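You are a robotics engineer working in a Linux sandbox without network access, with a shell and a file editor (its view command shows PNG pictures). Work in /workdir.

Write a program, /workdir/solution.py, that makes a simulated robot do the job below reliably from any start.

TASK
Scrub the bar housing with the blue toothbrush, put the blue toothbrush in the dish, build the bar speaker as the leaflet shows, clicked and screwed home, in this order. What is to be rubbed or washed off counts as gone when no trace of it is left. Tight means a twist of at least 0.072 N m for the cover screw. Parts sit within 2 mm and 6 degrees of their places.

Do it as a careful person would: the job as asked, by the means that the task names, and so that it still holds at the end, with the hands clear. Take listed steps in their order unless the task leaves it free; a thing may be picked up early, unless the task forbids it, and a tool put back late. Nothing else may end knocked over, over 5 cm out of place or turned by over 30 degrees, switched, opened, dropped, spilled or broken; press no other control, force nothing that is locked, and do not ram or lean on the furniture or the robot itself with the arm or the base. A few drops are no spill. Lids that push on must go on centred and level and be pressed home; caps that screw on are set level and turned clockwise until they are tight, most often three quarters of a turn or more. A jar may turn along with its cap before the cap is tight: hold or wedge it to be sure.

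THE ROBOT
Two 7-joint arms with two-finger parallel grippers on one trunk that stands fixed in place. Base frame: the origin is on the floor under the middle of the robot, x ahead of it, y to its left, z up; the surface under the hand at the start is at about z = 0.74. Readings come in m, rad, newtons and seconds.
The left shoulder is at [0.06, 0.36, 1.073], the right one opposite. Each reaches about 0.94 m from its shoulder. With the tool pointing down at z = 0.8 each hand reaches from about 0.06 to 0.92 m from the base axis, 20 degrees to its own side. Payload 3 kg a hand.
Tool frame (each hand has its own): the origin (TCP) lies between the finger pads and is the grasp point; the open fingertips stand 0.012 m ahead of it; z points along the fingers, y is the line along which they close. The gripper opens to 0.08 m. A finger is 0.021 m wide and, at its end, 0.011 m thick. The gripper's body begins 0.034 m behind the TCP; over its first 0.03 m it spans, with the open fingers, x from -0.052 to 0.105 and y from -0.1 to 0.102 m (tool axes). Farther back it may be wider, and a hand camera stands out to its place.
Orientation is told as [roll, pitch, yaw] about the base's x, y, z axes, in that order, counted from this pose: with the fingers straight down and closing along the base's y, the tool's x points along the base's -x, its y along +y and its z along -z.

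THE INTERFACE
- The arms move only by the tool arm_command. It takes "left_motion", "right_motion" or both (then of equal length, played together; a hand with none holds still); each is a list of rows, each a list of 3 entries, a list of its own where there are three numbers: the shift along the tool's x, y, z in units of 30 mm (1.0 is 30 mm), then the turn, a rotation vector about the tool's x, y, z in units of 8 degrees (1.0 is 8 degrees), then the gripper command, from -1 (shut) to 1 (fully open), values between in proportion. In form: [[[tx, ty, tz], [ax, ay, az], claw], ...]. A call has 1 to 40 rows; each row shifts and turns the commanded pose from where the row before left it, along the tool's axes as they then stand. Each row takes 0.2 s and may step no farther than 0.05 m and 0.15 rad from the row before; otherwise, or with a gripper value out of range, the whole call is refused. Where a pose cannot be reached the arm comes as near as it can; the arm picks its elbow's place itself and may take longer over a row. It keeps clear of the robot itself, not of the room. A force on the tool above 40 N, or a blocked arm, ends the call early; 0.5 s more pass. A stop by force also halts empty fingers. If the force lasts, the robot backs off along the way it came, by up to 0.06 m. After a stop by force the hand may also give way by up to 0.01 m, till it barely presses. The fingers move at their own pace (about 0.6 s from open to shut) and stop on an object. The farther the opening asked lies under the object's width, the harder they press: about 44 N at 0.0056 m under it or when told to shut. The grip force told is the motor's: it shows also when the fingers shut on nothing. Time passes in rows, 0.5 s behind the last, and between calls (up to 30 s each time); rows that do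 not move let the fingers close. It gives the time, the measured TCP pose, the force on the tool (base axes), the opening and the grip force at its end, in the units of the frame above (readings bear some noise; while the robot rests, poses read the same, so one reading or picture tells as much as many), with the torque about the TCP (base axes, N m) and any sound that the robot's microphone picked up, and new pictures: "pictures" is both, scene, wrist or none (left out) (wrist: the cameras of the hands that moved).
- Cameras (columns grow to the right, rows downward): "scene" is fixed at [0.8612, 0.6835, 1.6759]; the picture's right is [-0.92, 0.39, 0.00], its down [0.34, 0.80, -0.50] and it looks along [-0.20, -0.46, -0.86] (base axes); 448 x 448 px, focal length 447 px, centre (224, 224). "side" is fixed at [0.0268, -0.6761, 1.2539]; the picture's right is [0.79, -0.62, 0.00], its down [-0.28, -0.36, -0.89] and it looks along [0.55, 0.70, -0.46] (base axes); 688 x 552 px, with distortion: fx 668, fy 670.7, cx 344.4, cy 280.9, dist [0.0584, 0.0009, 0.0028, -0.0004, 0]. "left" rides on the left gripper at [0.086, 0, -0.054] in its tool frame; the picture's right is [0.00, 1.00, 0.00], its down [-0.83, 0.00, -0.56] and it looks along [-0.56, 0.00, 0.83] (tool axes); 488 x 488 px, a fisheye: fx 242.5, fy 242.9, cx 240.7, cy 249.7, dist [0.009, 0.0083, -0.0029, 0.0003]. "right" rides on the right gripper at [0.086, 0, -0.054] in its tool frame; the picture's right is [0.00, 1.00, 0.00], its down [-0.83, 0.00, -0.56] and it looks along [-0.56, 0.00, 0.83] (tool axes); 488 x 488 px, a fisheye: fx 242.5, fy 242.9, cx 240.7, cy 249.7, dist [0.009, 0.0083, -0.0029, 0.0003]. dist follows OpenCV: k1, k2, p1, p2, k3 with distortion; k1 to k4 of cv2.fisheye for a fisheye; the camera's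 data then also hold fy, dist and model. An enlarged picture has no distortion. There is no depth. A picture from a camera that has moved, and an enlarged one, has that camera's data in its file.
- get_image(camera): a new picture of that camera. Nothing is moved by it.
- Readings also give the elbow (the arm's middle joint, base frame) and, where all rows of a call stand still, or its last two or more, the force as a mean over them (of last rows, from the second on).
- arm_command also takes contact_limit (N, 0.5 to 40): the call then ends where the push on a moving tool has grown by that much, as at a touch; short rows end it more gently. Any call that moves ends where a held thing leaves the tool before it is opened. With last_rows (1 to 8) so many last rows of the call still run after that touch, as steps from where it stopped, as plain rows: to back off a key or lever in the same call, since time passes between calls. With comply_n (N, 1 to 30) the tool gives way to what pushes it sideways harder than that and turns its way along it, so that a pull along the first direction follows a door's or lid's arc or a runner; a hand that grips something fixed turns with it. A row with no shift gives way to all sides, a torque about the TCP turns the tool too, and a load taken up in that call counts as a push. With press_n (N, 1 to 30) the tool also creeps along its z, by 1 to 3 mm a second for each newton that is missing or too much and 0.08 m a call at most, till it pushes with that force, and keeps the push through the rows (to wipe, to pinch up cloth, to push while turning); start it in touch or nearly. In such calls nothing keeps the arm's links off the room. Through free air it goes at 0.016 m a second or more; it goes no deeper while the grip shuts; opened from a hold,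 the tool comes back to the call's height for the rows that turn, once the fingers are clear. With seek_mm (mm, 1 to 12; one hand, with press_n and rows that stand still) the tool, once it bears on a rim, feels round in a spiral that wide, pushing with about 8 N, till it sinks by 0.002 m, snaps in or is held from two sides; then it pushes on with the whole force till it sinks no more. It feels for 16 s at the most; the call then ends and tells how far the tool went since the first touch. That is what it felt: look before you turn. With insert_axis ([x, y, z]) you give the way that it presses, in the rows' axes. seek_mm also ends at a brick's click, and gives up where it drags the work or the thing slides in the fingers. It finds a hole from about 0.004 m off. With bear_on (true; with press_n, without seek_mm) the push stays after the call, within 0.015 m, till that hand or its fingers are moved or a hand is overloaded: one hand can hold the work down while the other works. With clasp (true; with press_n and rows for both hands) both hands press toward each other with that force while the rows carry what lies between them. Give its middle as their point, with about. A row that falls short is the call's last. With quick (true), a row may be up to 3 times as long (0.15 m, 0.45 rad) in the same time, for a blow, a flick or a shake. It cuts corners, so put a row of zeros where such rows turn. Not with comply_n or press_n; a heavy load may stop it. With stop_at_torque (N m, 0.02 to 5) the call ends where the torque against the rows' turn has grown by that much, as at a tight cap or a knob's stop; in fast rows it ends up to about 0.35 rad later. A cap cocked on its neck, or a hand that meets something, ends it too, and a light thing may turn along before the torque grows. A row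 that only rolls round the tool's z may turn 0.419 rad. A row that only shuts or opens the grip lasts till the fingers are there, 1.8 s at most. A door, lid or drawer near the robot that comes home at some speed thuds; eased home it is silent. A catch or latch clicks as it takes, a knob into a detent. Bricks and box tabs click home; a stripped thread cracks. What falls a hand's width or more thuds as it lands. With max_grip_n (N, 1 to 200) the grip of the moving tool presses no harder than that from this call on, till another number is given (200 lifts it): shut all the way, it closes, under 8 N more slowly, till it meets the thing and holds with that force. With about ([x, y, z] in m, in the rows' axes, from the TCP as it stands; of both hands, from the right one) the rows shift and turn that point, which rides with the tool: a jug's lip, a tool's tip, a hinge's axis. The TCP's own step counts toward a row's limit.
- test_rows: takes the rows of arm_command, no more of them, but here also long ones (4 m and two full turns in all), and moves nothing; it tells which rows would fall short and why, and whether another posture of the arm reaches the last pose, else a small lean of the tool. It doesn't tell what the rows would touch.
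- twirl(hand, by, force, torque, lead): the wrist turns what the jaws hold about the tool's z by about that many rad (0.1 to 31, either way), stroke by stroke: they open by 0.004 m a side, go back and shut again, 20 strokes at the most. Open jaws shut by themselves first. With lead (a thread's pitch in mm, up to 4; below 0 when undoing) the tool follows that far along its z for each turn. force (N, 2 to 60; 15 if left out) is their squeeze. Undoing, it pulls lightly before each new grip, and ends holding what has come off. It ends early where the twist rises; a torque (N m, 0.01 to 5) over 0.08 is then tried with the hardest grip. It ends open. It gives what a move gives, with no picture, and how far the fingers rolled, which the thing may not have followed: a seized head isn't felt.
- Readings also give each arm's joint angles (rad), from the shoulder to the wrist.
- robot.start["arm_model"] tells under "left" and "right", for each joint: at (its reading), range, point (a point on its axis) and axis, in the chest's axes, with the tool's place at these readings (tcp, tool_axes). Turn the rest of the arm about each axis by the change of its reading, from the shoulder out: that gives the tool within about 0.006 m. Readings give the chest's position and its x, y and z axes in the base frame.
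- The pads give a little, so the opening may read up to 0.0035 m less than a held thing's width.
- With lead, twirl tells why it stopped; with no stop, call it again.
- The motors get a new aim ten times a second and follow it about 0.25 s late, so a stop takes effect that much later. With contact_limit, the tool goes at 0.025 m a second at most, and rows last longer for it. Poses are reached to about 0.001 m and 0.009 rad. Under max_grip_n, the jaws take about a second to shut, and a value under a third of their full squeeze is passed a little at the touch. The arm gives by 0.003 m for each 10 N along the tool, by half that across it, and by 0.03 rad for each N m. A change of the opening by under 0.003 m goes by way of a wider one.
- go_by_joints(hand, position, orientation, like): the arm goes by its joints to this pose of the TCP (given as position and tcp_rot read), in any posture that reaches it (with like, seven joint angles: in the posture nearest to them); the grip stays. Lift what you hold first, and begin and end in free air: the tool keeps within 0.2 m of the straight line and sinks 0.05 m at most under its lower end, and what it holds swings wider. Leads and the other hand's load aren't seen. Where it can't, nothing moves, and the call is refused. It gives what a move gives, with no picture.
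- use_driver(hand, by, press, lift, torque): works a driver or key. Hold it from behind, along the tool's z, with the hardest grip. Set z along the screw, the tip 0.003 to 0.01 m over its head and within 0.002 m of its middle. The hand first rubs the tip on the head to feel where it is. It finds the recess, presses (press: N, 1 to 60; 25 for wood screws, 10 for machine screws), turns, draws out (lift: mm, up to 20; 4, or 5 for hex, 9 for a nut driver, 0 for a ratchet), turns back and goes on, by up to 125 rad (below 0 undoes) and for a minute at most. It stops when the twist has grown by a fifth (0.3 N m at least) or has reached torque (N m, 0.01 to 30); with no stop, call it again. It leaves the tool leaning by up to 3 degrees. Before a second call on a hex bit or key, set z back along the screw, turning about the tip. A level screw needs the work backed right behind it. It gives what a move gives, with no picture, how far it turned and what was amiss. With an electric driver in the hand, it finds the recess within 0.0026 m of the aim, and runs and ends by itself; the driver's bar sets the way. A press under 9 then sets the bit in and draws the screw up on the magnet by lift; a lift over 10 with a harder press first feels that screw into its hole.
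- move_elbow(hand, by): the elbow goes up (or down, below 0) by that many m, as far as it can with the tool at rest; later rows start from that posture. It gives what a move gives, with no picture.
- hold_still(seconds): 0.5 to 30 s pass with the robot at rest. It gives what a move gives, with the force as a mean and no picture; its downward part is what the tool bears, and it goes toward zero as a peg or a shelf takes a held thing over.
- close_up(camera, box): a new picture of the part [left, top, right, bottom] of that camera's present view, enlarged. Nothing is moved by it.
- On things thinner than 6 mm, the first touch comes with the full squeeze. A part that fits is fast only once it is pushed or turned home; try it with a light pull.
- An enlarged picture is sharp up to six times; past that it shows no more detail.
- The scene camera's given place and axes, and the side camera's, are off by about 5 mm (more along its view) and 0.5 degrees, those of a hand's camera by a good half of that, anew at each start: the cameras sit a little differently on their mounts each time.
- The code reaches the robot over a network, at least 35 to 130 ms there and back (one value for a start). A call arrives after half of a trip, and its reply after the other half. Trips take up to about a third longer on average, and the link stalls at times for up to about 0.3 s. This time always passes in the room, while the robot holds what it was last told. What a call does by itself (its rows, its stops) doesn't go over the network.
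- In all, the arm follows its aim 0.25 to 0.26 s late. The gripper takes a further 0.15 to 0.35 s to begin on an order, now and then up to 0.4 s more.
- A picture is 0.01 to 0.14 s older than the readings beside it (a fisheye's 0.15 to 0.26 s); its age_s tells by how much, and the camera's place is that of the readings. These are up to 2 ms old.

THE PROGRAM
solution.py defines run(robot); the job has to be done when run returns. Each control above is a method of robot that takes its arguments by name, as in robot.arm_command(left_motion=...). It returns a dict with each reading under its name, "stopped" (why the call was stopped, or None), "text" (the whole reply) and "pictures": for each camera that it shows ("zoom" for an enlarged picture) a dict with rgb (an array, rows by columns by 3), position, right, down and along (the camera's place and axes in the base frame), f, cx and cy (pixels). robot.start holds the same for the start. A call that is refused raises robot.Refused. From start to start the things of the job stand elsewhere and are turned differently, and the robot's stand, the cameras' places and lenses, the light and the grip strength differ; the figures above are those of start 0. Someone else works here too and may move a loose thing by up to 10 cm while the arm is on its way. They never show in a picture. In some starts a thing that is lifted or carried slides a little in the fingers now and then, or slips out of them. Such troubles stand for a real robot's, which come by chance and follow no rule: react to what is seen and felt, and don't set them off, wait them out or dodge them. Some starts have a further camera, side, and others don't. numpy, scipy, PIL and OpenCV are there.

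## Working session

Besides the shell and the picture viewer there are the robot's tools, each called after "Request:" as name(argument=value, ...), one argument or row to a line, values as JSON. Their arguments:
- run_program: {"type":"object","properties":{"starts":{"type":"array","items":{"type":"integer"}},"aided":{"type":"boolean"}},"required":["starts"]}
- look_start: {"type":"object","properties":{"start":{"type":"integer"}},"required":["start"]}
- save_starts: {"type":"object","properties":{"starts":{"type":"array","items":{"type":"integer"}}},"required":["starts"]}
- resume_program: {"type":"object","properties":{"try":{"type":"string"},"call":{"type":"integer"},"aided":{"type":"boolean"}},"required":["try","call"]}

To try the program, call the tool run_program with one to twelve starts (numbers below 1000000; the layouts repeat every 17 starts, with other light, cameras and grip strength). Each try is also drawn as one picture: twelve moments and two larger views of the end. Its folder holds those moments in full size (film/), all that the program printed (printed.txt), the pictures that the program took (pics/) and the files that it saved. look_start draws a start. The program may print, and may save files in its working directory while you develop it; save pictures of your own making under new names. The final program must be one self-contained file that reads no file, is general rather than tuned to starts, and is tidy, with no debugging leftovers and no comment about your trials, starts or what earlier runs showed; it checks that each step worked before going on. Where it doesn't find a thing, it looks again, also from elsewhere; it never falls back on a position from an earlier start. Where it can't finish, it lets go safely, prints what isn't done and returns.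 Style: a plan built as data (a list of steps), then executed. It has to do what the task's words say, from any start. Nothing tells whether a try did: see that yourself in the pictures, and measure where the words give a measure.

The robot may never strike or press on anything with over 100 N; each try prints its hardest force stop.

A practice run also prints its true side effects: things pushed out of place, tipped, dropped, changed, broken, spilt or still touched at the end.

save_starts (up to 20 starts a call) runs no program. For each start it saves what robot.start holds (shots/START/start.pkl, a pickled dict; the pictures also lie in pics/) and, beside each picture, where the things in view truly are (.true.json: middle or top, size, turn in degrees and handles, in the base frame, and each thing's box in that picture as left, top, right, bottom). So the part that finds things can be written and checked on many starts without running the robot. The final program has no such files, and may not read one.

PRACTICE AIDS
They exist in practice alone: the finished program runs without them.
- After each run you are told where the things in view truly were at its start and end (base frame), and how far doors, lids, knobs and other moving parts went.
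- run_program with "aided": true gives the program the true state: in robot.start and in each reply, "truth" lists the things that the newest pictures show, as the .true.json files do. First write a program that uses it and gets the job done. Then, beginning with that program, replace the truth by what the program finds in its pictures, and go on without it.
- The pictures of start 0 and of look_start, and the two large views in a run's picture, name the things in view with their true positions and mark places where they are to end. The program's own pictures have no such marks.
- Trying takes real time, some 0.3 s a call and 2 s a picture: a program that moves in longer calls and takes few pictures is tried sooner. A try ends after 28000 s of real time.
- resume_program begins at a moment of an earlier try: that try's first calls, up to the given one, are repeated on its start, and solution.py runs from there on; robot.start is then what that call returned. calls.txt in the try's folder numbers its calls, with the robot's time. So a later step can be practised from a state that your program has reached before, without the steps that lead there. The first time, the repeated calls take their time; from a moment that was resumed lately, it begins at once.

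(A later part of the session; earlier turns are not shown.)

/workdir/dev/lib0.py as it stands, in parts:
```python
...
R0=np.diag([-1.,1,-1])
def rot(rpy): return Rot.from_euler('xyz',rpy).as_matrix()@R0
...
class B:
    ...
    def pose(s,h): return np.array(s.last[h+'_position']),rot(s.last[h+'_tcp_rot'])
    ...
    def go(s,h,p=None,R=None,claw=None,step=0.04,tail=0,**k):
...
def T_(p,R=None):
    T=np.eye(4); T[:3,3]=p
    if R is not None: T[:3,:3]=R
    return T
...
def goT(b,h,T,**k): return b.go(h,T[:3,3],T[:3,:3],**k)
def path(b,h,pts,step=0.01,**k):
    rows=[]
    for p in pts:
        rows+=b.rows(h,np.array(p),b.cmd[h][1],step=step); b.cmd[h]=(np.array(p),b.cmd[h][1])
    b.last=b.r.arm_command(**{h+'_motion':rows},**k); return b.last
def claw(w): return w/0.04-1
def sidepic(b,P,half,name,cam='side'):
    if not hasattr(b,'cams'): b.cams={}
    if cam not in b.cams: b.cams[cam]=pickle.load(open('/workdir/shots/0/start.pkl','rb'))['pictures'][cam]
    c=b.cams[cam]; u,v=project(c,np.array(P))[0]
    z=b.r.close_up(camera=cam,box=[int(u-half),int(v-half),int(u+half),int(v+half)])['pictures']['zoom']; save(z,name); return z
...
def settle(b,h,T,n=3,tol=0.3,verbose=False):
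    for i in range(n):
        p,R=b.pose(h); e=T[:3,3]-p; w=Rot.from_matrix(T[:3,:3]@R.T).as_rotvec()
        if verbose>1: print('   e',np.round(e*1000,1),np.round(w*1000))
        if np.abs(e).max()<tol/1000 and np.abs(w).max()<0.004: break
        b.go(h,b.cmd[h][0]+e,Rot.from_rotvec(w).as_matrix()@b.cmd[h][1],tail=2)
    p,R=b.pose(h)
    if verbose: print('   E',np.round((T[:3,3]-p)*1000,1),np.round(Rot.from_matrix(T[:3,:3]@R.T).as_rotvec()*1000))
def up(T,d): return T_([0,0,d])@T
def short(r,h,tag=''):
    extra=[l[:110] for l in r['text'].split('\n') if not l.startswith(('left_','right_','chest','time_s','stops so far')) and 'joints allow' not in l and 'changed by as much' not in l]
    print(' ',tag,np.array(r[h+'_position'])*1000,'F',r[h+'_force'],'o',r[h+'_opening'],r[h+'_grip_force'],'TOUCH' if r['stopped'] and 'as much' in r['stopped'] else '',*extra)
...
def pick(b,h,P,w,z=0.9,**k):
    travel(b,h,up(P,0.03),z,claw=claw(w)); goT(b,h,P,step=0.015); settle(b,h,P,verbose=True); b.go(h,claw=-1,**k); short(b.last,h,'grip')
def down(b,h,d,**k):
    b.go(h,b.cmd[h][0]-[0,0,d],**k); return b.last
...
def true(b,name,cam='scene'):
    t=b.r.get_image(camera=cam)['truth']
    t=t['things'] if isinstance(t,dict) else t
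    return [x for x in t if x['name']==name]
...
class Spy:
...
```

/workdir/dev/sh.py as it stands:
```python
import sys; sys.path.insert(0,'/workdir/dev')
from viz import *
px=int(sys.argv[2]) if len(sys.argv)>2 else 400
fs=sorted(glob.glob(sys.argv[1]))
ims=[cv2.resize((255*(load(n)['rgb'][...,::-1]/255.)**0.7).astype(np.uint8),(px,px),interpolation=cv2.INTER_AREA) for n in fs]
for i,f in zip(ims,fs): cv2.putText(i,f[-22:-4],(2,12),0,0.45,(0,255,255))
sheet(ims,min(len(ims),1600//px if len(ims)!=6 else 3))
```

View /tmp/a.png

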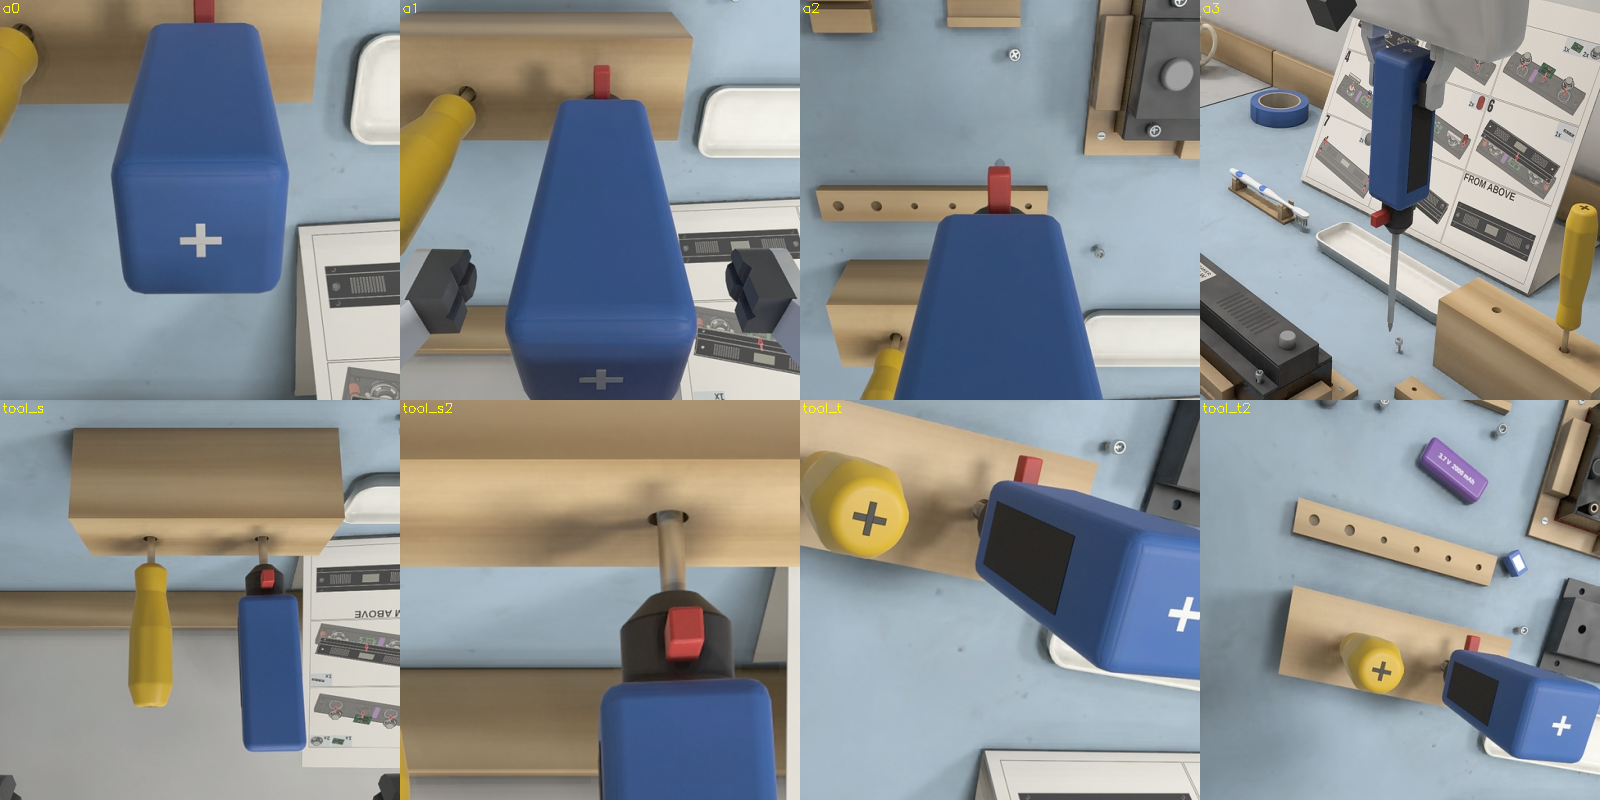

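```bash
cd /workdir; cat > solution.py <<'E'
import sys, os
sys.path.insert(0,'/workdir/dev')
from lib0 import *
def run(robot):
    b=B(Spy(robot)); L,Rt='left','right'
    for k,q in enumerate([(0.4753,-0.112),(0.5523,-0.112)]):
        P=T_([q[0]-0.0017,q[1]-0.0003,0.9915],R0)
        b.cmd[Rt]=b.pose(Rt); goT(b,Rt,up(P,0.04)); goT(b,Rt,P,step=0.01); settle(b,Rt,P,verbose=True)
        sidepic(b,[*q,0.785],50,f'a{k}0')
        for j in range(2):
            b.last=robot.use_driver(hand=Rt,by=60,press=10,torque=0.1); short(b.last,Rt); print(b.last['text'].split('chest axes')[1][60:], [k for k in b.last if not k.startswith(('left','right'))])
            sidepic(b,[*q,0.785],50,f'a{k}{j+1}')
            print([x for x in true(b,'cover screw','side') if x['centre'][2]>0.76])
            break
        b.cmd[Rt]=b.pose(Rt); down(b,Rt,-0.04)
        sidepic(b,[*q,0.785],50,f'a{k}3')
E
```

```text
(no output)
```

Request:
resume_program(
  try="029_start0",
  call=474,
  aided=true,
)

```text
start 0: the program crashed; ended at 683 s after 7 calls; force stops 0; side effects: bar tools power is still touched; picture: runs/030_start0/film.png
truly, at the start (base frame, m): blue toothbrush middle [0.76, 0.229, 0.758], turned -90.0 degrees; bar housing middle [0.515, 0.07, 0.764], turned -90.0 degrees; bar dish top [0.775, -0.015, 0.744], turned -90.0 degrees; bar cover middle [0.659, 0.106, 0.754], turned -90.0 degrees; driver gasket middle [0.484, 0.463, 0.752], turned -92.0 degrees; bar driver middle [0.666, 0.408, 0.753], turned 30.0 degrees; bass tube middle [0.628, 0.512, 0.755], turned -124.0 degrees; driver gasket middle [0.48, 0.369, 0.752], turned -90.0 degrees; bar driver middle [0.724, 0.572, 0.753], turned 50.0 degrees; bass tube middle [0.783, 0.385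, 0.755], turned 30.0 degrees; bar battery middle [0.553, -0.242, 0.749], turned -18.0 degrees; main board middle [0.446, -0.249, 0.754], turned 166.0 degrees; driver clamp middle [0.423, 0.151, 0.751], turned -94.0 degrees; rubber foot middle [0.526, -0.362, 0.747], turned -3.0 degrees; driver clamp middle [0.887, 0.376, 0.751], turned -130.0 degrees; rubber foot middle [0.481, -0.375, 0.747], turned -113.0 degrees
truly, at the end (base frame, m): blue toothbrush middle [0.76, 0.229, 0.758], turned -90.0 degrees; bar housing middle [0.514, 0.069, 0.764], turned -90.0 degrees; bar dish top [0.775, -0.015, 0.744], turned -90.0 degrees; bar cover middle [0.514, 0.069, 0.785], turned -90.0 degrees; rubber foot middle [0.514, 0.25, 0.801], turned -3.0 degrees; rubber foot middle [0.513, -0.112, 0.801], turned -113.0 degrees; cover screw middle [0.552, -0.112, 0.78], turned 9.0 degrees; cover screw middle [0.475, -0.112, 0.78], turned 94.0 degrees; cover screw middle [0.509, -0.209, 0.747], turned 122.0 degrees; cover screw middle [0.671, -0.129, 0.747], turned -163.0 degrees; electric cross screwdriver middle [0.474, -0.112, 0.945], turned -90.0 degrees; way bar (green end pushed in: it drives in; red: o middle [0.47, -0.112, 0.894], slid to 0.005 (shut -0.005, open 0.005); electric cross screwdriver shaft middle [0.476, -0.111, 0.841], turned to 0.0 degrees (shut 0.0, open 360.0); cross screwdriver middle [0.72, -0.306, 0.841], turned -90.0 degrees; medium coil middle [0.495, 0.82, 0.751], turned -90.0 degrees; dish middle [0.775, -0.015, 0.748], turned -90.0 degrees
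truly, parts that move: way bar (green end pushed in: it drives in; red: o slides from -5 (shut) to 5 (open) mm: 5 at the start, 5 to 5 on the way, 5 at the end; electric cross screwdriver shaft turns from 0 (shut) to 360 (open) degrees: 0 at the start, 0 to 0 on the way, 0 at the end
   E [-0.5  0.6  0.1] [-7.  4. -0.]
Traceback (most recent call last):
  File "solution.py", line 11, in run
    b.last=robot.use_driver(hand=Rt,by=60,press=10,torque=0.1); short(b.last,Rt); print(b.last['text'].split('chest axes')[1][60:], [k for k in b.last if not k.startswith(('left','right'))])
           ~~~~~~~~~~~~~~~~^^^^^^^^^^^^^^^^^^^^^^^^^^^^^^^^^^^
Refused: null is not a number from 0 to 20
```

```bash
cd /workdir/runs/030_start0; python3 ../../dev/sh.py '*.pkl' 400; tail -1 calls.txt; head -c 1500 printed.txt
```

```text
480 683.1 s close_up
   E [-0.5  0.6  0.1] [-7.  4. -0.]
Traceback (most recent call last):
  File "solution.py", line 11, in run
    b.last=robot.use_driver(hand=Rt,by=60,press=10,torque=0.1); short(b.last,Rt); print(b.last['text'].split('chest axes')[1][60:], [k for k in b.last if not k.startswith(('left','right'))])
           ~~~~~~~~~~~~~~~~^^^^^^^^^^^^^^^^^^^^^^^^^^^^^^^^^^^
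Refused: null is not a number from 0 to 20
```

View /tmp/a.png

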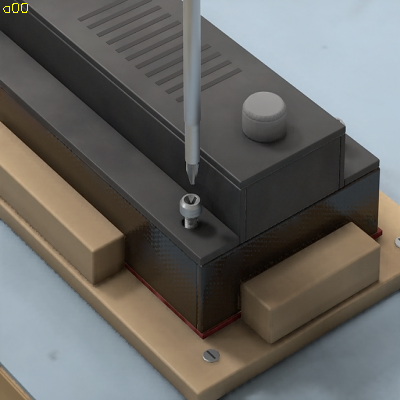

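```bash
cd /workdir; sed -i 's/press=10,torque=0.1/press=10,lift=4,torque=0.1/' solution.py
```

```text
(no output)
```

Request:
resume_program(
  try="029_start0",
  call=474,
  aided=true,
)

```text
start 0: the program ran to its end; ended at 752 s after 21 calls; force stops 2, the hardest at 40 N; side effects: bar tools power is still touched; picture: runs/031_start0/film.png
truly, at the start (base frame, m): blue toothbrush middle [0.76, 0.229, 0.758], turned -90.0 degrees; bar housing middle [0.515, 0.07, 0.764], turned -90.0 degrees; bar dish top [0.775, -0.015, 0.744], turned -90.0 degrees; bar cover middle [0.659, 0.106, 0.754], turned -90.0 degrees; driver gasket middle [0.484, 0.463, 0.752], turned -92.0 degrees; bar driver middle [0.666, 0.408, 0.753], turned 30.0 degrees; bass tube middle [0.628, 0.512, 0.755], turned -124.0 degrees; driver gasket middle [0.48, 0.369, 0.752], turned -90.0 degrees; bar driver middle [0.724, 0.572, 0.753], turned 50.0 degrees; bass tube middle [0.783, 0.385, 0.755], turned 30.0 degrees; bar battery middle [0.553, -0.242, 0.749], turned -18.0 degrees; main board middle [0.446, -0.249, 0.754], turned 166.0 degrees; driver clamp middle [0.423, 0.151, 0.751], turned -94.0 degrees; rubber foot middle [0.526, -0.362, 0.747], turned -3.0 degrees; driver clamp middle [0.887, 0.376, 0.751], turned -130.0 degrees; rubber foot middle [0.481, -0.375, 0.747], turned -113.0 degrees
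truly, at the end (base frame, m): blue toothbrush middle [0.76, 0.229, 0.758], turned -90.0 degrees; bar housing middle [0.514, 0.069, 0.764], turned -90.0 degrees; bar dish top [0.775, -0.015, 0.744], turned -90.0 degrees; bar cover middle [0.514, 0.07, 0.785], turned -90.0 degrees; rubber foot middle [0.514, 0.251, 0.801], turned -3.0 degrees; rubber foot middle [0.513, -0.111, 0.801], turned -113.0 degrees; cover screw middle [0.552, -0.112, 0.775], turned -74.0 degrees; cover screw middle [0.475, -0.112, 0.775], turned 0.0 degrees; cover screw middle [0.509, -0.209, 0.747], turned 122.0 degrees; cover screw middle [0.671, -0.129, 0.747], turned -163.0 degrees; electric cross screwdriver middle [0.55, -0.115, 0.975], turned -90.0 degrees; way bar (green end pushed in: it drives in; red: o middle [0.546, -0.115, 0.925], slid to 0.005 (shut -0.005, open 0.005); electric cross screwdriver shaft middle [0.551, -0.115, 0.872], turned to -5456.5 degrees (shut 0.0, open 360.0); cross screwdriver middle [0.72, -0.306, 0.841], turned -90.0 degrees; dish middle [0.775, -0.015, 0.748], turned -90.0 degrees; medium coil middle [0.495, 0.82, 0.751], turned -90.0 degrees
truly, parts that move: way bar (green end pushed in: it drives in; red: o slides from -5 (shut) to 5 (open) mm: 5 at the start, 5 to 5 on the way, 5 at the end; electric cross screwdriver shaft turns from 0 (shut) to 360 (open) degrees: 0 at the start, -5456.5 to 0 on the way, -5456.5 at the end
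   E [-0.8  0.4  0.2] [ 2. -2. -0.]
   [ 473.7 -112.   979.7] F [1.0, -0.8, -3.0] o 0.0417 43.9  stopped: the force on the tool passed its limit at 40 N (the readings are from after the stop); the commanded  turned: 0.0

stops so far: 3, the hardest at 40 N
stopped: the force on the tool passed its limit at 40 N (the readings are from after the stop); the commanded pose is now the measured one
turned: 0.0 ['stopped', 'text', 'time_s', 'chest position', 'chest axes', 'stops so far', 'turned', 'truth', 'pictures']
[{'name': 'cover screw', 'centre': [0.552, -0.112, 0.78], 'size': [0.009, 0.009, 0.014], 'yaw': 9.0, 'tilt': 0, 'foot_top_z': [0.773, 0.787]}, {'name': 'cover screw', 'centre': [0.475, -0.112, 0.775], 'size': [0.009, 0.009, 0.014], 'yaw': 0.0, 'tilt': 0, 'foot_top_z': [0.768, 0.782]}]
   E [ 0.  -0.1 -0.1] [0. 3. 0.]
   [ 549.6 -112.6  978.6] F [0.3, 0.4, -3.2] o 0.0417 43.9  stopped: the force on the tool passed its limit at 40 N (the readings are from after the stop); the commanded  turned: 0.0

stops so far: 4, the hardest at 40 N
stopped: the force on the tool passed its limit at 40 N (the readings are from after the stop); the commanded pose is now the measured one
turned: 0.0 ['stopped', 'text', 'time_s', 'chest position', 'chest axes', 'stops so far', 'turned', 'truth', 'pictures']
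[{'name': 'cover screw', 'centre': [0.475, -0.112, 0.775], 'size': [0.009, 0.009, 0.014], 'yaw': 0.0, 'tilt': 0, 'foot_top_z': [0.768, 0.782]}]
```

```bash
cd /workdir/runs/031_start0; python3 ../../dev/sh.py '*.pkl' 260; tail -1 calls.txt; head -c 1200 printed.txt
```

```text
495 751.6 s close_up
   E [-0.8  0.4  0.2] [ 2. -2. -0.]
   [ 473.7 -112.   979.7] F [1.0, -0.8, -3.0] o 0.0417 43.9  stopped: the force on the tool passed its limit at 40 N (the readings are from after the stop); the commanded  turned: 0.0

stops so far: 3, the hardest at 40 N
stopped: the force on the tool passed its limit at 40 N (the readings are from after the stop); the commanded pose is now the measured one
turned: 0.0 ['stopped', 'text', 'time_s', 'chest position', 'chest axes', 'stops so far', 'turned', 'truth', 'pictures']
[{'name': 'cover screw', 'centre': [0.552, -0.112, 0.78], 'size': [0.009, 0.009, 0.014], 'yaw': 9.0, 'tilt': 0, 'foot_top_z': [0.773, 0.787]}, {'name': 'cover screw', 'centre': [0.475, -0.112, 0.775], 'size': [0.009, 0.009, 0.014], 'yaw': 0.0, 'tilt': 0, 'foot_top_z': [0.768, 0.782]}]
   E [ 0.  -0.1 -0.1] [0. 3. 0.]
   [ 549.6 -112.6  978.6] F [0.3, 0.4, -3.2] o 0.0417 43.9  stopped: the force on the tool passed its limit at 40 N (the readings are from after the stop); the commanded  turned: 0.0

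stops so far: 4, the hardest at 40 N
stopped: the force on the tool passed its limit at 40 N (the readings are from after the stop); the commanded pose is now the measured one
tur
```

View /tmp/a.png

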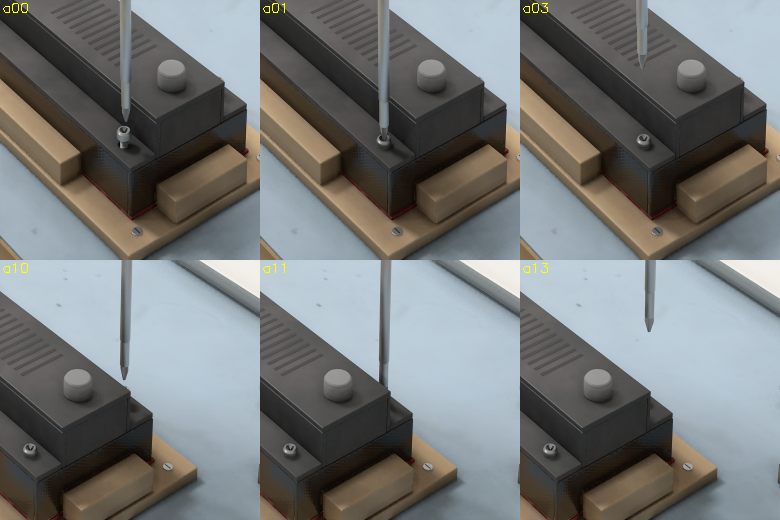

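```bash
cd /workdir; grep -n use_driver -B1 runs/031_start0/calls.txt; cat > solution.py <<'E'
import sys, os
sys.path.insert(0,'/workdir/dev')
from lib0 import *
def run(robot):
    b=B(Spy(robot)); L,Rt='left','right'
    for k,q in enumerate([(0.4753,-0.112),(0.5523,-0.112)]):
        P=T_([q[0]-0.0017,q[1]-0.0003,0.9915],R0)
        if k: b.cmd[Rt]=b.pose(Rt); goT(b,Rt,up(P,0.04)); goT(b,Rt,P,step=0.01); settle(b,Rt,P,verbose=True)
        t0=b.last['time_s']
        b.last=robot.use_driver(hand=Rt,by=(125,40)[k],press=(12,10)[k],lift=(4,4)[k],**({} if k==0 else dict(torque=0.3))); print(b.last['time_s']-t0,b.last['right_position'],b.last['right_tcp_rot'],b.last['text'].split('chest axes')[1][60:])
        t=robot.get_image(camera='side')['truth']
        print([(x['centre'],x.get('now'),x.get('yaw')) for x in (t['things'] if isinstance(t,dict) else t) if x['name'] in ('cover screw','electric cross screwdriver shaft') and x['centre'][2]>0.76])
        b.cmd[Rt]=b.pose(Rt); down(b,Rt,-0.04)
E
```

```text
480-480 683.1 s close_up
481:481 715.0 s use_driver
--
490-490 721.5 s close_up
491:491 750.5 s use_driver
```

Request:
resume_program(
  try="030_start0",
  call=480,
  aided=true,
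)

```text
start 0: the program ran to its end; ended at 745 s after 11 calls; force stops 1, the hardest at 40 N; side effects: bar tools power is still touched; picture: runs/032_start0/film.png
truly, at the start (base frame, m): blue toothbrush middle [0.76, 0.229, 0.758], turned -90.0 degrees; bar housing middle [0.515, 0.07, 0.764], turned -90.0 degrees; bar dish top [0.775, -0.015, 0.744], turned -90.0 degrees; bar cover middle [0.659, 0.106, 0.754], turned -90.0 degrees; driver gasket middle [0.484, 0.463, 0.752], turned -92.0 degrees; bar driver middle [0.666, 0.408, 0.753], turned 30.0 degrees; bass tube middle [0.628, 0.512, 0.755], turned -124.0 degrees; driver gasket middle [0.48, 0.369, 0.752], turned -90.0 degrees; bar driver middle [0.724, 0.572, 0.753], turned 50.0 degrees; bass tube middle [0.783, 0.385, 0.755], turned 30.0 degrees; bar battery middle [0.553, -0.242, 0.749], turned -18.0 degrees; main board middle [0.446, -0.249, 0.754], turned 166.0 degrees; driver clamp middle [0.423, 0.151, 0.751], turned -94.0 degrees; rubber foot middle [0.526, -0.362, 0.747], turned -3.0 degrees; driver clamp middle [0.887, 0.376, 0.751], turned -130.0 degrees; rubber foot middle [0.481, -0.375, 0.747], turned -113.0 degrees
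truly, at the end (base frame, m): blue toothbrush middle [0.76, 0.229, 0.758], turned -90.0 degrees; bar housing middle [0.515, 0.069, 0.764], turned -91.0 degrees; bar dish top [0.775, -0.015, 0.744], turned -90.0 degrees; bar cover middle [0.515, 0.069, 0.785], turned -91.0 degrees; rubber foot middle [0.516, 0.25, 0.801], turned -3.0 degrees; rubber foot middle [0.513, -0.112, 0.801], turned -114.0 degrees; cover screw middle [0.552, -0.113, 0.775], turned -75.0 degrees; cover screw middle [0.475, -0.112, 0.775], turned 6.0 degrees; cover screw middle [0.509, -0.209, 0.747], turned 122.0 degrees; cover screw middle [0.671, -0.129, 0.747], turned -163.0 degrees; electric cross screwdriver middle [0.549, -0.114, 0.973], turned -89.0 degrees; way bar (green end pushed in: it drives in; red: o middle [0.545, -0.114, 0.922], slid to 0.005 (shut -0.005, open 0.005); electric cross screwdriver shaft middle [0.55, -0.114, 0.869], turned to -5620.5 degrees (shut 0.0, open 360.0); cross screwdriver middle [0.72, -0.306, 0.841], turned -90.0 degrees; dish middle [0.775, -0.015, 0.748], turned -90.0 degrees; medium coil middle [0.495, 0.82, 0.751], turned -90.0 degrees
truly, parts that move: way bar (green end pushed in: it drives in; red: o slides from -5 (shut) to 5 (open) mm: 5 at the start, 5 to 5 on the way, 5 at the end; electric cross screwdriver shaft turns from 0 (shut) to 360 (open) degrees: 0 at the start, -5620.5 to 0 on the way, -5620.5 at the end
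26.299999999999955 [0.4719, -0.1154, 0.9781] [0.017, -0.014, 0.002] 
stops so far: 2, the hardest at 40 N
turned: 0.0
stopped: the bit climbs out: the screw is home, or wants a harder push
[([0.552, -0.113, 0.78], None, 9.0), ([0.475, -0.112, 0.775], None, 6.0), ([0.474, -0.113, 0.828], -3060.0, None)]
   E [-1.2 -1.1  0.5] [ 4. -2. -3.]
27.200000000000045 [0.551, -0.1132, 0.979] [0.002, -0.007, 0.012] 
stops so far: 3, the hardest at 40 N
stopped: the force on the tool passed its limit at 40 N (the readings are from after the stop); the commanded pose is now the measured one
turned: 0.0
[([0.552, -0.113, 0.775], None, -75.0), ([0.475, -0.112, 0.775], None, 6.0), ([0.551, -0.113, 0.83], -5620.5, None)]
```

```bash
cd /workdir; sed -i 's/by=(125,40)\[k\],press=(12,10)\[k\]/by=125,press=(18,26)[k]/; s/,\*\*({} if k==0 else dict(torque=0.3))//' solution.py; sed -i "s/print(b.last\['time_s'\]-t0,/print(b.last['time_s']-t0,b.last['right_force'],b.last['right_torque'],/" solution.py
```

```text
(no output)
```

Request:
resume_program(
  try="030_start0",
  call=480,
  aided=true,
)

```text
start 0: the program ran to its end; ended at 741 s after 11 calls; force stops 2, the hardest at 40 N; side effects: bar tools power is still touched; picture: runs/033_start0/film.png
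truly, at the start (base frame, m): blue toothbrush middle [0.76, 0.229, 0.758], turned -90.0 degrees; bar housing middle [0.515, 0.07, 0.764], turned -90.0 degrees; bar dish top [0.775, -0.015, 0.744], turned -90.0 degrees; bar cover middle [0.659, 0.106, 0.754], turned -90.0 degrees; driver gasket middle [0.484, 0.463, 0.752], turned -92.0 degrees; bar driver middle [0.666, 0.408, 0.753], turned 30.0 degrees; bass tube middle [0.628, 0.512, 0.755], turned -124.0 degrees; driver gasket middle [0.48, 0.369, 0.752], turned -90.0 degrees; bar driver middle [0.724, 0.572, 0.753], turned 50.0 degrees; bass tube middle [0.783, 0.385, 0.755], turned 30.0 degrees; bar battery middle [0.553, -0.242, 0.749], turned -18.0 degrees; main board middle [0.446, -0.249, 0.754], turned 166.0 degrees; driver clamp middle [0.423, 0.151, 0.751], turned -94.0 degrees; rubber foot middle [0.526, -0.362, 0.747], turned -3.0 degrees; driver clamp middle [0.887, 0.376, 0.751], turned -130.0 degrees; rubber foot middle [0.481, -0.375, 0.747], turned -113.0 degrees
truly, at the end (base frame, m): blue toothbrush middle [0.76, 0.229, 0.758], turned -90.0 degrees; bar housing middle [0.514, 0.069, 0.764], turned -90.0 degrees; bar dish top [0.775, -0.015, 0.744], turned -90.0 degrees; bar cover middle [0.514, 0.069, 0.785], turned -90.0 degrees; rubber foot middle [0.514, 0.25, 0.801], turned -3.0 degrees; rubber foot middle [0.513, -0.112, 0.801], turned -113.0 degrees; cover screw middle [0.552, -0.112, 0.775], turned -70.0 degrees; cover screw middle [0.475, -0.112, 0.775], turned 17.0 degrees; cover screw middle [0.509, -0.209, 0.747], turned 122.0 degrees; cover screw middle [0.671, -0.129, 0.747], turned -163.0 degrees; electric cross screwdriver middle [0.548, -0.113, 0.974], turned -89.0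 degrees; way bar (green end pushed in: it drives in; red: o middle [0.544, -0.113, 0.923], slid to 0.005 (shut -0.005, open 0.005); electric cross screwdriver shaft middle [0.55, -0.113, 0.87], turned to -4740.8 degrees (shut 0.0, open 360.0); cross screwdriver middle [0.72, -0.306, 0.841], turned -90.0 degrees; dish middle [0.775, -0.015, 0.748], turned -90.0 degrees; medium coil middle [0.495, 0.82, 0.751], turned -90.0 degrees
truly, parts that move: way bar (green end pushed in: it drives in; red: o slides from -5 (shut) to 5 (open) mm: 5 at the start, 5 to 5 on the way, 5 at the end; electric cross screwdriver shaft turns from 0 (shut) to 360 (open) degrees: 0 at the start, -4740.8 to 0 on the way, -4740.8 at the end
23.600000000000023 [0.6, -0.2, -3.6] [0.02, -0.01, -0.02] [0.4722, -0.1149, 0.98] [0.012, -0.003, 0.002] 
stops so far: 3, the hardest at 40 N
stopped: the force on the tool passed its limit at 40 N (the readings are from after the stop); the commanded pose is now the measured one
turned: 0.0
[([0.552, -0.112, 0.78], None, 9.0), ([0.475, -0.112, 0.775], None, 17.0), ([0.474, -0.113, 0.83], -2391.8, None)]
   E [ 0.3  1.5 -0.1] [-3.  3. -3.]
25.799999999999955 [0.3, -0.3, -3.3] [0.02, -0.01, 0.02] [0.5497, -0.113, 0.9797] [0.004, -0.005, 0.012] 
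stops so far: 4, the hardest at 40 N
stopped: the force on the tool passed its limit at 40 N (the readings are from after the stop); the commanded pose is now the measured one
turned: 0.0
[([0.552, -0.112, 0.775], None, -70.0), ([0.475, -0.112, 0.775], None, 17.0), ([0.551, -0.113, 0.83], -4740.8, None)]
```

```bash
cd /workdir; cat > solution.py <<'E'
import sys, os
sys.path.insert(0,'/workdir/dev')
from lib0 import *
def run(robot):
    b=B(Spy(robot)); L,Rt='left','right'
    def st():
        t=robot.get_image(camera='side')['truth']
        print('    ',[(x['centre'],x.get('now'),x.get('yaw')) for x in (t['things'] if isinstance(t,dict) else t) if x['name'] in ('cover screw','electric cross screwdriver shaft','bar cover') and x['centre'][2]>0.76])
    q=(0.4753,-0.112)
    for j in range(3):
        P=T_([q[0]-0.0017,q[1]-0.0003,0.9865],R0)
        b.cmd[Rt]=b.pose(Rt); goT(b,Rt,up(P,0.03)); goT(b,Rt,P,step=0.01); settle(b,Rt,P,verbose=True)
        t0=b.last['time_s']
        b.last=b.r.use_driver(hand=Rt,by=125,press=10,lift=4); print(round(b.last['time_s']-t0),b.last['right_position'],b.last['right_tcp_rot'],b.last['stopped']); st()
        b.cmd[Rt]=b.pose(Rt); down(b,Rt,-0.04)
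    P=T_([0.719,-0.2226,0.946],R0)
    goT(b,Rt,T_([0.5,-0.2,1.04],R0)); goT(b,Rt,up(P,0.09)); goT(b,Rt,up(P,0.07)); settle(b,Rt,up(P,0.07),verbose=True)
    down(b,Rt,0.075,step=0.004,contact_limit=6); short(b.last,Rt,'home'); b.go(Rt,claw=claw(0.06)); down(b,Rt,-0.08)
    print(true(b,'cross screwdriver','right'))
E
```

```text
(no output)
```

Request:
resume_program(
  try="033_start0",
  call=491,
  aided=true,
)

```text
start 0: the program ran to its end; ended at 855 s after 34 calls; force stops 5, the hardest at 40 N; side effects: none; picture: runs/034_start0/film.png
truly, at the start (base frame, m): blue toothbrush middle [0.76, 0.229, 0.758], turned -90.0 degrees; bar housing middle [0.515, 0.07, 0.764], turned -90.0 degrees; bar dish top [0.775, -0.015, 0.744], turned -90.0 degrees; bar cover middle [0.659, 0.106, 0.754], turned -90.0 degrees; driver gasket middle [0.484, 0.463, 0.752], turned -92.0 degrees; bar driver middle [0.666, 0.408, 0.753], turned 30.0 degrees; bass tube middle [0.628, 0.512, 0.755], turned -124.0 degrees; driver gasket middle [0.48, 0.369, 0.752], turned -90.0 degrees; bar driver middle [0.724, 0.572, 0.753], turned 50.0 degrees; bass tube middle [0.783, 0.385, 0.755], turned 30.0 degrees; bar battery middle [0.553, -0.242, 0.749], turned -18.0 degrees; main board middle [0.446, -0.249, 0.754], turned 166.0 degrees; driver clamp middle [0.423, 0.151, 0.751], turned -94.0 degrees; rubber foot middle [0.526, -0.362, 0.747], turned -3.0 degrees; driver clamp middle [0.887, 0.376, 0.751], turned -130.0 degrees; rubber foot middle [0.481, -0.375, 0.747], turned -113.0 degrees
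truly, at the end (base frame, m): blue toothbrush middle [0.76, 0.229, 0.758], turned -90.0 degrees; bar housing middle [0.515, 0.069, 0.764], turned -90.0 degrees; bar dish top [0.775, -0.015, 0.744], turned -90.0 degrees; bar cover middle [0.514, 0.069, 0.785], turned -90.0 degrees; rubber foot middle [0.515, 0.25, 0.801], turned -3.0 degrees; rubber foot middle [0.513, -0.112, 0.801], turned -114.0 degrees; cover screw middle [0.552, -0.113, 0.775], turned -70.0 degrees; cover screw middle [0.475, -0.112, 0.775], turned -27.0 degrees; cover screw middle [0.509, -0.209, 0.747], turned 122.0 degrees; cover screw middle [0.671, -0.129, 0.747], turned -163.0 degrees; cross screwdriver middle [0.72, -0.306, 0.841], turned -90.0 degrees; electric cross screwdriver shaft middle [0.785, -0.224, 0.761], turned to -8966.1 degrees (shut 0.0, open 360.0); way bar (green end pushed in: it drives in; red: o middle [0.805, -0.274, 0.761], slid to 0.005 (shut -0.005, open 0.005); electric cross screwdriver middle [0.832, -0.317, 0.761], turned -43.0 degrees; medium coil middle [0.495, 0.82, 0.751], turned -90.0 degrees; dish middle [0.775, -0.015, 0.748], turned -90.0 degrees
truly, parts that move: way bar (green end pushed in: it drives in; red: o slides from -5 (shut) to 5 (open) mm: 5 at the start, 5 to 5 on the way, 5 at the end; electric cross screwdriver shaft turns from 0 (shut) to 360 (open) degrees: 0 at the start, -8966.1 to 0 on the way, -8966.1 at the end
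   E [-1.1 -0.1  0.7] [ 0. -2. -2.]
25 [0.4744, -0.1147, 0.9793] [0.013, -0.009, 0.007] the force on the tool passed its limit at 40 N (the readings are from after the stop); the commanded pose is now the measured one
     [([0.514, 0.069, 0.785], None, -90.0), ([0.475, -0.112, 0.775], None, 8.0), ([0.474, -0.113, 0.83], -5920.6, None)]
   E [ 0.7 -1.3 -0.2] [4. 2. 2.]
26 [0.4747, -0.1123, 0.9786] [0.0, -0.012, 0.003] the force on the tool passed its limit at 40 N (the readings are from after the stop); the commanded pose is now the measured one
     [([0.514, 0.069, 0.785], None, -90.0), ([0.475, -0.112, 0.775], None, 0.0), ([0.474, -0.112, 0.829], -6852.8, None)]
   E [-1.3  0.9  0.5] [-7. -3. -4.]
33 [0.4809, -0.1129, 0.9776] [0.005, -0.011, 0.003] the bit climbs out: the screw is home, or wants a harder push
     [([0.514, 0.069, 0.785], None, -90.0), ([0.475, -0.112, 0.775], None, -27.0), ([0.476, -0.113, 0.83], -8938.0, None)]
   E [-0.8 -1.8 -0.2] [ 4. -2.  2.]
  home [ 719.2 -220.  1006.3] F [0.4, -1.1, -2.4] o 0.0417 44.1 TOUCH
   SOUND heard: thud
[{'name': 'cross screwdriver', 'centre': [0.72, -0.306, 0.841], 'size': [0.032, 0.028, 0.19], 'yaw': -90.0, 'tilt': 1, 'foot_top_z': [0.746, 0.936]}]
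```

```bash
cd /workdir
cat > solution.py <<'E'
import sys, os
sys.path.insert(0,'/workdir/dev')
from lib0 import *
def run(robot):
    b=B(Spy(robot)); L,Rt='left','right'
    def st():
        t=robot.get_image(camera='right')['truth']
        print('    ',[(x['centre'],x.get('yaw')) for x in (t['things'] if isinstance(t,dict) else t) if x['name'] in ('cover screw','cross screwdriver','bar cover') and x['centre'][2]>0.76])
    P=T_([0.72,-0.3053,0.912],R0)
    pick(b,Rt,P,0.06,z=1.0)
    down(b,Rt,-0.1,step=0.01); goT(b,Rt,T_([0.5,-0.15,1.02],R0)); st()
    for q in [(0.5523,-0.1125),(0.4753,-0.112)]:
        P=T_([q[0],q[1]+0.0007,0.782+0.166+0.005],R0)
        b.cmd[Rt]=b.pose(Rt); goT(b,Rt,up(P,0.04)); 
        for tq in (0.072,0.12,0.2,0.3):
            b.cmd[Rt]=b.pose(Rt); goT(b,Rt,P,step=0.01); settle(b,Rt,P)
            t0=b.last['time_s']
            b.last=b.r.use_driver(hand=Rt,by=2,press=15,lift=4,torque=tq); print(tq,round(b.last['time_s']-t0),b.last['right_position'],b.last['right_tcp_rot'],b.last['text'].split('stops so far')[1][25:].replace('\n',';')); 
            b.cmd[Rt]=b.pose(Rt); down(b,Rt,-0.02); st()
        down(b,Rt,-0.03)
E
```

```text
(no output)
```

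Request:
resume_program(
  try="034_start0",
  call=525,
  aided=true,
)

```text
start 0: the program ran to its end; ended at 1084 s after 67 calls; force stops 4, the hardest at 40 N; side effects: bar tools pz is still touched; picture: runs/035_start0/film.png
truly, at the start (base frame, m): blue toothbrush middle [0.76, 0.229, 0.758], turned -90.0 degrees; bar housing middle [0.515, 0.07, 0.764], turned -90.0 degrees; bar dish top [0.775, -0.015, 0.744], turned -90.0 degrees; bar cover middle [0.659, 0.106, 0.754], turned -90.0 degrees; driver gasket middle [0.484, 0.463, 0.752], turned -92.0 degrees; bar driver middle [0.666, 0.408, 0.753], turned 30.0 degrees; bass tube middle [0.628, 0.512, 0.755], turned -124.0 degrees; driver gasket middle [0.48, 0.369, 0.752], turned -90.0 degrees; bar driver middle [0.724, 0.572, 0.753], turned 50.0 degrees; bass tube middle [0.783, 0.385, 0.755], turned 30.0 degrees; bar battery middle [0.553, -0.242, 0.749], turned -18.0 degrees; main board middle [0.446, -0.249, 0.754], turned 166.0 degrees; driver clamp middle [0.423, 0.151, 0.751], turned -94.0 degrees; rubber foot middle [0.526, -0.362, 0.747], turned -3.0 degrees; driver clamp middle [0.887, 0.376, 0.751], turned -130.0 degrees; rubber foot middle [0.481, -0.375, 0.747], turned -113.0 degrees
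truly, at the end (base frame, m): blue toothbrush middle [0.76, 0.229, 0.758], turned -90.0 degrees; bar housing middle [0.515, 0.069, 0.764], turned -90.0 degrees; bar dish top [0.775, -0.015, 0.744], turned -90.0 degrees; bar cover middle [0.515, 0.069, 0.785], turned -90.0 degrees; rubber foot middle [0.516, 0.25, 0.801], turned -3.0 degrees; rubber foot middle [0.514, -0.112, 0.801], turned -114.0 degrees; cover screw middle [0.552, -0.113, 0.775], turned -86.0 degrees; cover screw middle [0.475, -0.112, 0.775], turned -13.0 degrees; cover screw middle [0.509, -0.209, 0.747], turned 122.0 degrees; cover screw middle [0.671, -0.129, 0.747], turned -163.0 degrees; cross screwdriver middle [0.472, -0.109, 0.924], turned 72.0 degrees; electric cross screwdriver shaft middle [0.629, -0.291, 0.777], turned to -7587.9 degrees (shut 0.0, open 360.0); way bar (green end pushed in: it drives in; red: o middle [0.606, -0.34, 0.778], slid to -0.005 (shut -0.005, open 0.005); medium coil middle [0.495, 0.82, 0.751], turned -90.0 degrees; electric cross screwdriver middle [0.587, -0.386, 0.769], turned -25.0 degrees; dish middle [0.775, -0.015, 0.748], turned -90.0 degrees
truly, parts that move: way bar (green end pushed in: it drives in; red: o slides from -5 (shut) to 5 (open) mm: 5 at the start, -5 to 5 on the way, -5 at the end; electric cross screwdriver shaft turns from 0 (shut) to 360 (open) degrees: -4740.8 at the start, -7587.9 to -4740.8 on the way, -7587.9 at the end
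   SOUND heard: click
   E [0.6 0.  0.1] [5. 2. 3.]
  grip [ 719.4 -305.4  911.9] F [0.5, -0.3, -0.1] o 0.0311 43.8 
     [([0.514, 0.069, 0.785], -90.0), ([0.475, -0.112, 0.775], -8.0), ([0.499, -0.152, 0.951], -90.0)]
0.072 26 [0.5519, -0.1117, 0.9449] [0.007, 0.003, 1.806] turned: 0.07;stopped: the twist has grown
     [([0.514, 0.069, 0.785], -90.0), ([0.552, -0.113, 0.775], -75.0), ([0.475, -0.112, 0.775], -8.0), ([0.552, -0.112, 0.895], 14.0)]
0.12 23 [0.5535, -0.1129, 0.945] [0.014, -0.007, 1.696] turned: 0.0;stopped: the twist has grown
     [([0.514, 0.069, 0.785], -90.0), ([0.552, -0.113, 0.775], -80.0), ([0.475, -0.112, 0.775], -8.0), ([0.552, -0.113, 0.894], 8.0)]
0.2 20 [0.5528, -0.1133, 0.9454] [0.009, -0.008, 1.614] turned: 0.087;stopped: the twist has grown
     [([0.514, 0.069, 0.785], -90.0), ([0.552, -0.113, 0.775], -85.0), ([0.475, -0.112, 0.775], -8.0), ([0.552, -0.113, 0.893], 3.0)]
0.3 18 [0.5527, -0.112, 0.9451] [0.005, 0.0, 1.709] stopped: the force on the tool passed its limit at 40 N (the readings are from after the stop); the commanded pose is now the measured one;turned: 0.087
     [([0.514, 0.069, 0.785], -90.0), ([0.552, -0.113, 0.775], -85.0), ([0.475, -0.112, 0.775], -8.0), ([0.553, -0.113, 0.894], 8.0)]
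0.072 27 [0.4756, -0.1118, 0.945] [0.003, -0.007, 2.859] turned: 0.0;stopped: the twist has grown
     [([0.515, 0.069, 0.785], -91.0), ([0.552, -0.113, 0.775], -86.0), ([0.475, -0.112, 0.775], -12.0), ([0.475, -0.111, 0.893], 75.0)]
0.12 17 [0.4755, -0.1109, 0.9449] [0.005, -0.002, 2.793] turned: 0.087;stopped: the twist has grown
     [([0.515, 0.069, 0.785], -91.0), ([0.552, -0.113, 0.775], -86.0), ([0.475, -0.112, 0.775], -13.0), ([0.474, -0.111, 0.893], 76.0)]
0.2 17 [0.4759, -0.1128, 0.9449] [0.01, -0.007, 1.124] turned: 1.326;stopped: the twist has grown
     [([0.515, 0.069, 0.785], -91.0), ([0.475, -0.112, 0.775], -13.0), ([0.476, -0.111, 0.893], -13.0)]
0.3 17 [0.4762, -0.1094, 0.9448] [0.011, 0.009, 2.308] turned: 0.07;stopped: the twist has grown
     [([0.515, 0.069, 0.785], -90.0), ([0.552, -0.113, 0.775], -86.0), ([0.475, -0.112, 0.775], -13.0), ([0.473, -0.108, 0.894], 72.0)]
```

```bash
cd /workdir; cat > solution.py <<'E'
import sys, os
sys.path.insert(0,'/workdir/dev')
from lib0 import *
def run(robot):
    b=B(Spy(robot)); L,Rt='left','right'
    def st():
        t=robot.get_image(camera='side')['truth']
        return [x.get('yaw') for x in (t['things'] if isinstance(t,dict) else t) if x['name'] in ('cover screw',) and x['centre'][2]>0.76 and x['centre'][0]<0.5]
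    q=(0.4753,-0.112)
    P=T_([q[0],q[1]+0.0003,0.782+0.166+0.005],rot([0,0,0.3]))
    goT(b,Rt,up(P,0.03)); goT(b,Rt,P,step=0.01); settle(b,Rt,P)
    print(st())
    b.last=b.r.use_driver(hand=Rt,by=-1.0,press=20,lift=0); print(b.last['right_position'],b.last['right_tcp_rot'],b.last['text'].split('stops so far')[1][25:].replace('\n',';'),st())
    for i in range(22):
        z=[[0,0,0],[0,0,0],-1]
        r=b.r.arm_command(right_motion=[[[0,0,0],[0,0,0.25],-1]]*2+[z]*3,press_n=15,comply_n=2) if False else b.r.arm_command(right_motion=[[[0,0,0],[0,0,0.25],-1]]*2+[z]*3,press_n=15)
        T=[r['right_torque'][2]]+[b.r.hold_still(seconds=0.5)['right_torque'][2] for _ in range(5)]
        print(round(np.degrees(r['right_tcp_rot'][2])),r['right_position'][2],r['right_force'][2],'%.3f'%np.mean(T),st(),r['stopped'])
E
```

```text
(no output)
```

Request:
resume_program(
  try="035_start0",
  call=592,
  aided=true,
)

```text
start 0: the program ran to its end; ended at 1424 s after 162 calls; force stops 0; side effects: bar tools pz is still touched; picture: runs/036_start0/film.png
truly, at the start (base frame, m): blue toothbrush middle [0.76, 0.229, 0.758], turned -90.0 degrees; bar housing middle [0.515, 0.07, 0.764], turned -90.0 degrees; bar dish top [0.775, -0.015, 0.744], turned -90.0 degrees; bar cover middle [0.659, 0.106, 0.754], turned -90.0 degrees; driver gasket middle [0.484, 0.463, 0.752], turned -92.0 degrees; bar driver middle [0.666, 0.408, 0.753], turned 30.0 degrees; bass tube middle [0.628, 0.512, 0.755], turned -124.0 degrees; driver gasket middle [0.48, 0.369, 0.752], turned -90.0 degrees; bar driver middle [0.724, 0.572, 0.753], turned 50.0 degrees; bass tube middle [0.783, 0.385, 0.755], turned 30.0 degrees; bar battery middle [0.553, -0.242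, 0.749], turned -18.0 degrees; main board middle [0.446, -0.249, 0.754], turned 166.0 degrees; driver clamp middle [0.423, 0.151, 0.751], turned -94.0 degrees; rubber foot middle [0.526, -0.362, 0.747], turned -3.0 degrees; driver clamp middle [0.887, 0.376, 0.751], turned -130.0 degrees; rubber foot middle [0.481, -0.375, 0.747], turned -113.0 degrees
truly, at the end (base frame, m): blue toothbrush middle [0.76, 0.229, 0.758], turned -90.0 degrees; bar housing middle [0.515, 0.069, 0.764], turned -91.0 degrees; bar dish top [0.775, -0.015, 0.744], turned -90.0 degrees; bar cover middle [0.515, 0.069, 0.785], turned -91.0 degrees; rubber foot middle [0.517, 0.25, 0.801], turned -3.0 degrees; rubber foot middle [0.513, -0.112, 0.801], turned -114.0 degrees; cover screw middle [0.475, -0.112, 0.775], turned -2.0 degrees; cover screw middle [0.509, -0.209, 0.747], turned 122.0 degrees; cover screw middle [0.671, -0.129, 0.747], turned -163.0 degrees; cross screwdriver middle [0.476, -0.111, 0.874], turned -8.0 degrees; electric cross screwdriver shaft middle [0.629, -0.291, 0.777], turned to -7587.9 degrees (shut 0.0, open 360.0); way bar (green end pushed in: it drives in; red: o middle [0.606, -0.34, 0.778], slid to -0.005 (shut -0.005, open 0.005); electric cross screwdriver middle [0.587, -0.386, 0.769], turned -25.0 degrees; dish middle [0.775, -0.015, 0.748], turned -90.0 degrees; medium coil middle [0.495, 0.82, 0.751], turned -90.0 degrees; large coil middle [0.495, 0.905, 0.753], turned -90.0 degrees
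truly, parts that move: electric cross screwdriver shaft turns from 0 (shut) to 360 (open) degrees: -7587.9 at the start, -7587.9 to -7587.9 on the way, -7587.9 at the end; way bar (green end pushed in: it drives in; red: o slides from -5 (shut) to 5 (open) mm: 5 at the start, -5 to 5 on the way, -5 at the end
[-8.0]
[0.4747, -0.113, 0.9445] [-0.01, -0.002, 2.457] turned: -0.977 [48.0]
137 0.9445 12.7 0.022 [48.0] None
133 0.9444 11.8 0.028 [48.0] None
130 0.9444 14.8 0.325 [46.0] None
126 0.9443 13.6 0.352 [43.0] None
122 0.9442 14.2 0.393 [39.0] None
118 0.9441 15.0 0.393 [35.0] None
114 0.9442 14.8 0.458 [31.0] None
110 0.9441 15.2 0.455 [27.0] None
106 0.9441 15.5 0.478 [23.0] None
102 0.9442 15.4 0.540 [19.0] None
98 0.9442 14.9 0.532 [16.0] None
94 0.9443 15.2 0.585 [12.0] None
90 0.9443 12.6 0.590 [8.0] None
86 0.9442 14.9 0.602 [4.0] None
82 0.9441 15.2 0.620 [1.0] None
78 0.9441 12.7 0.600 [-2.0] None
74 0.9439 15.6 0.537 [-2.0] None
70 0.9435 14.8 0.400 [-2.0] None
65 0.9435 15.3 0.315 [-2.0] None
62 0.9431 14.9 0.233 [-2.0] None
57 0.9429 15.3 0.013 [-2.0] None
53 0.9426 14.7 0.187 [-2.0] None
```

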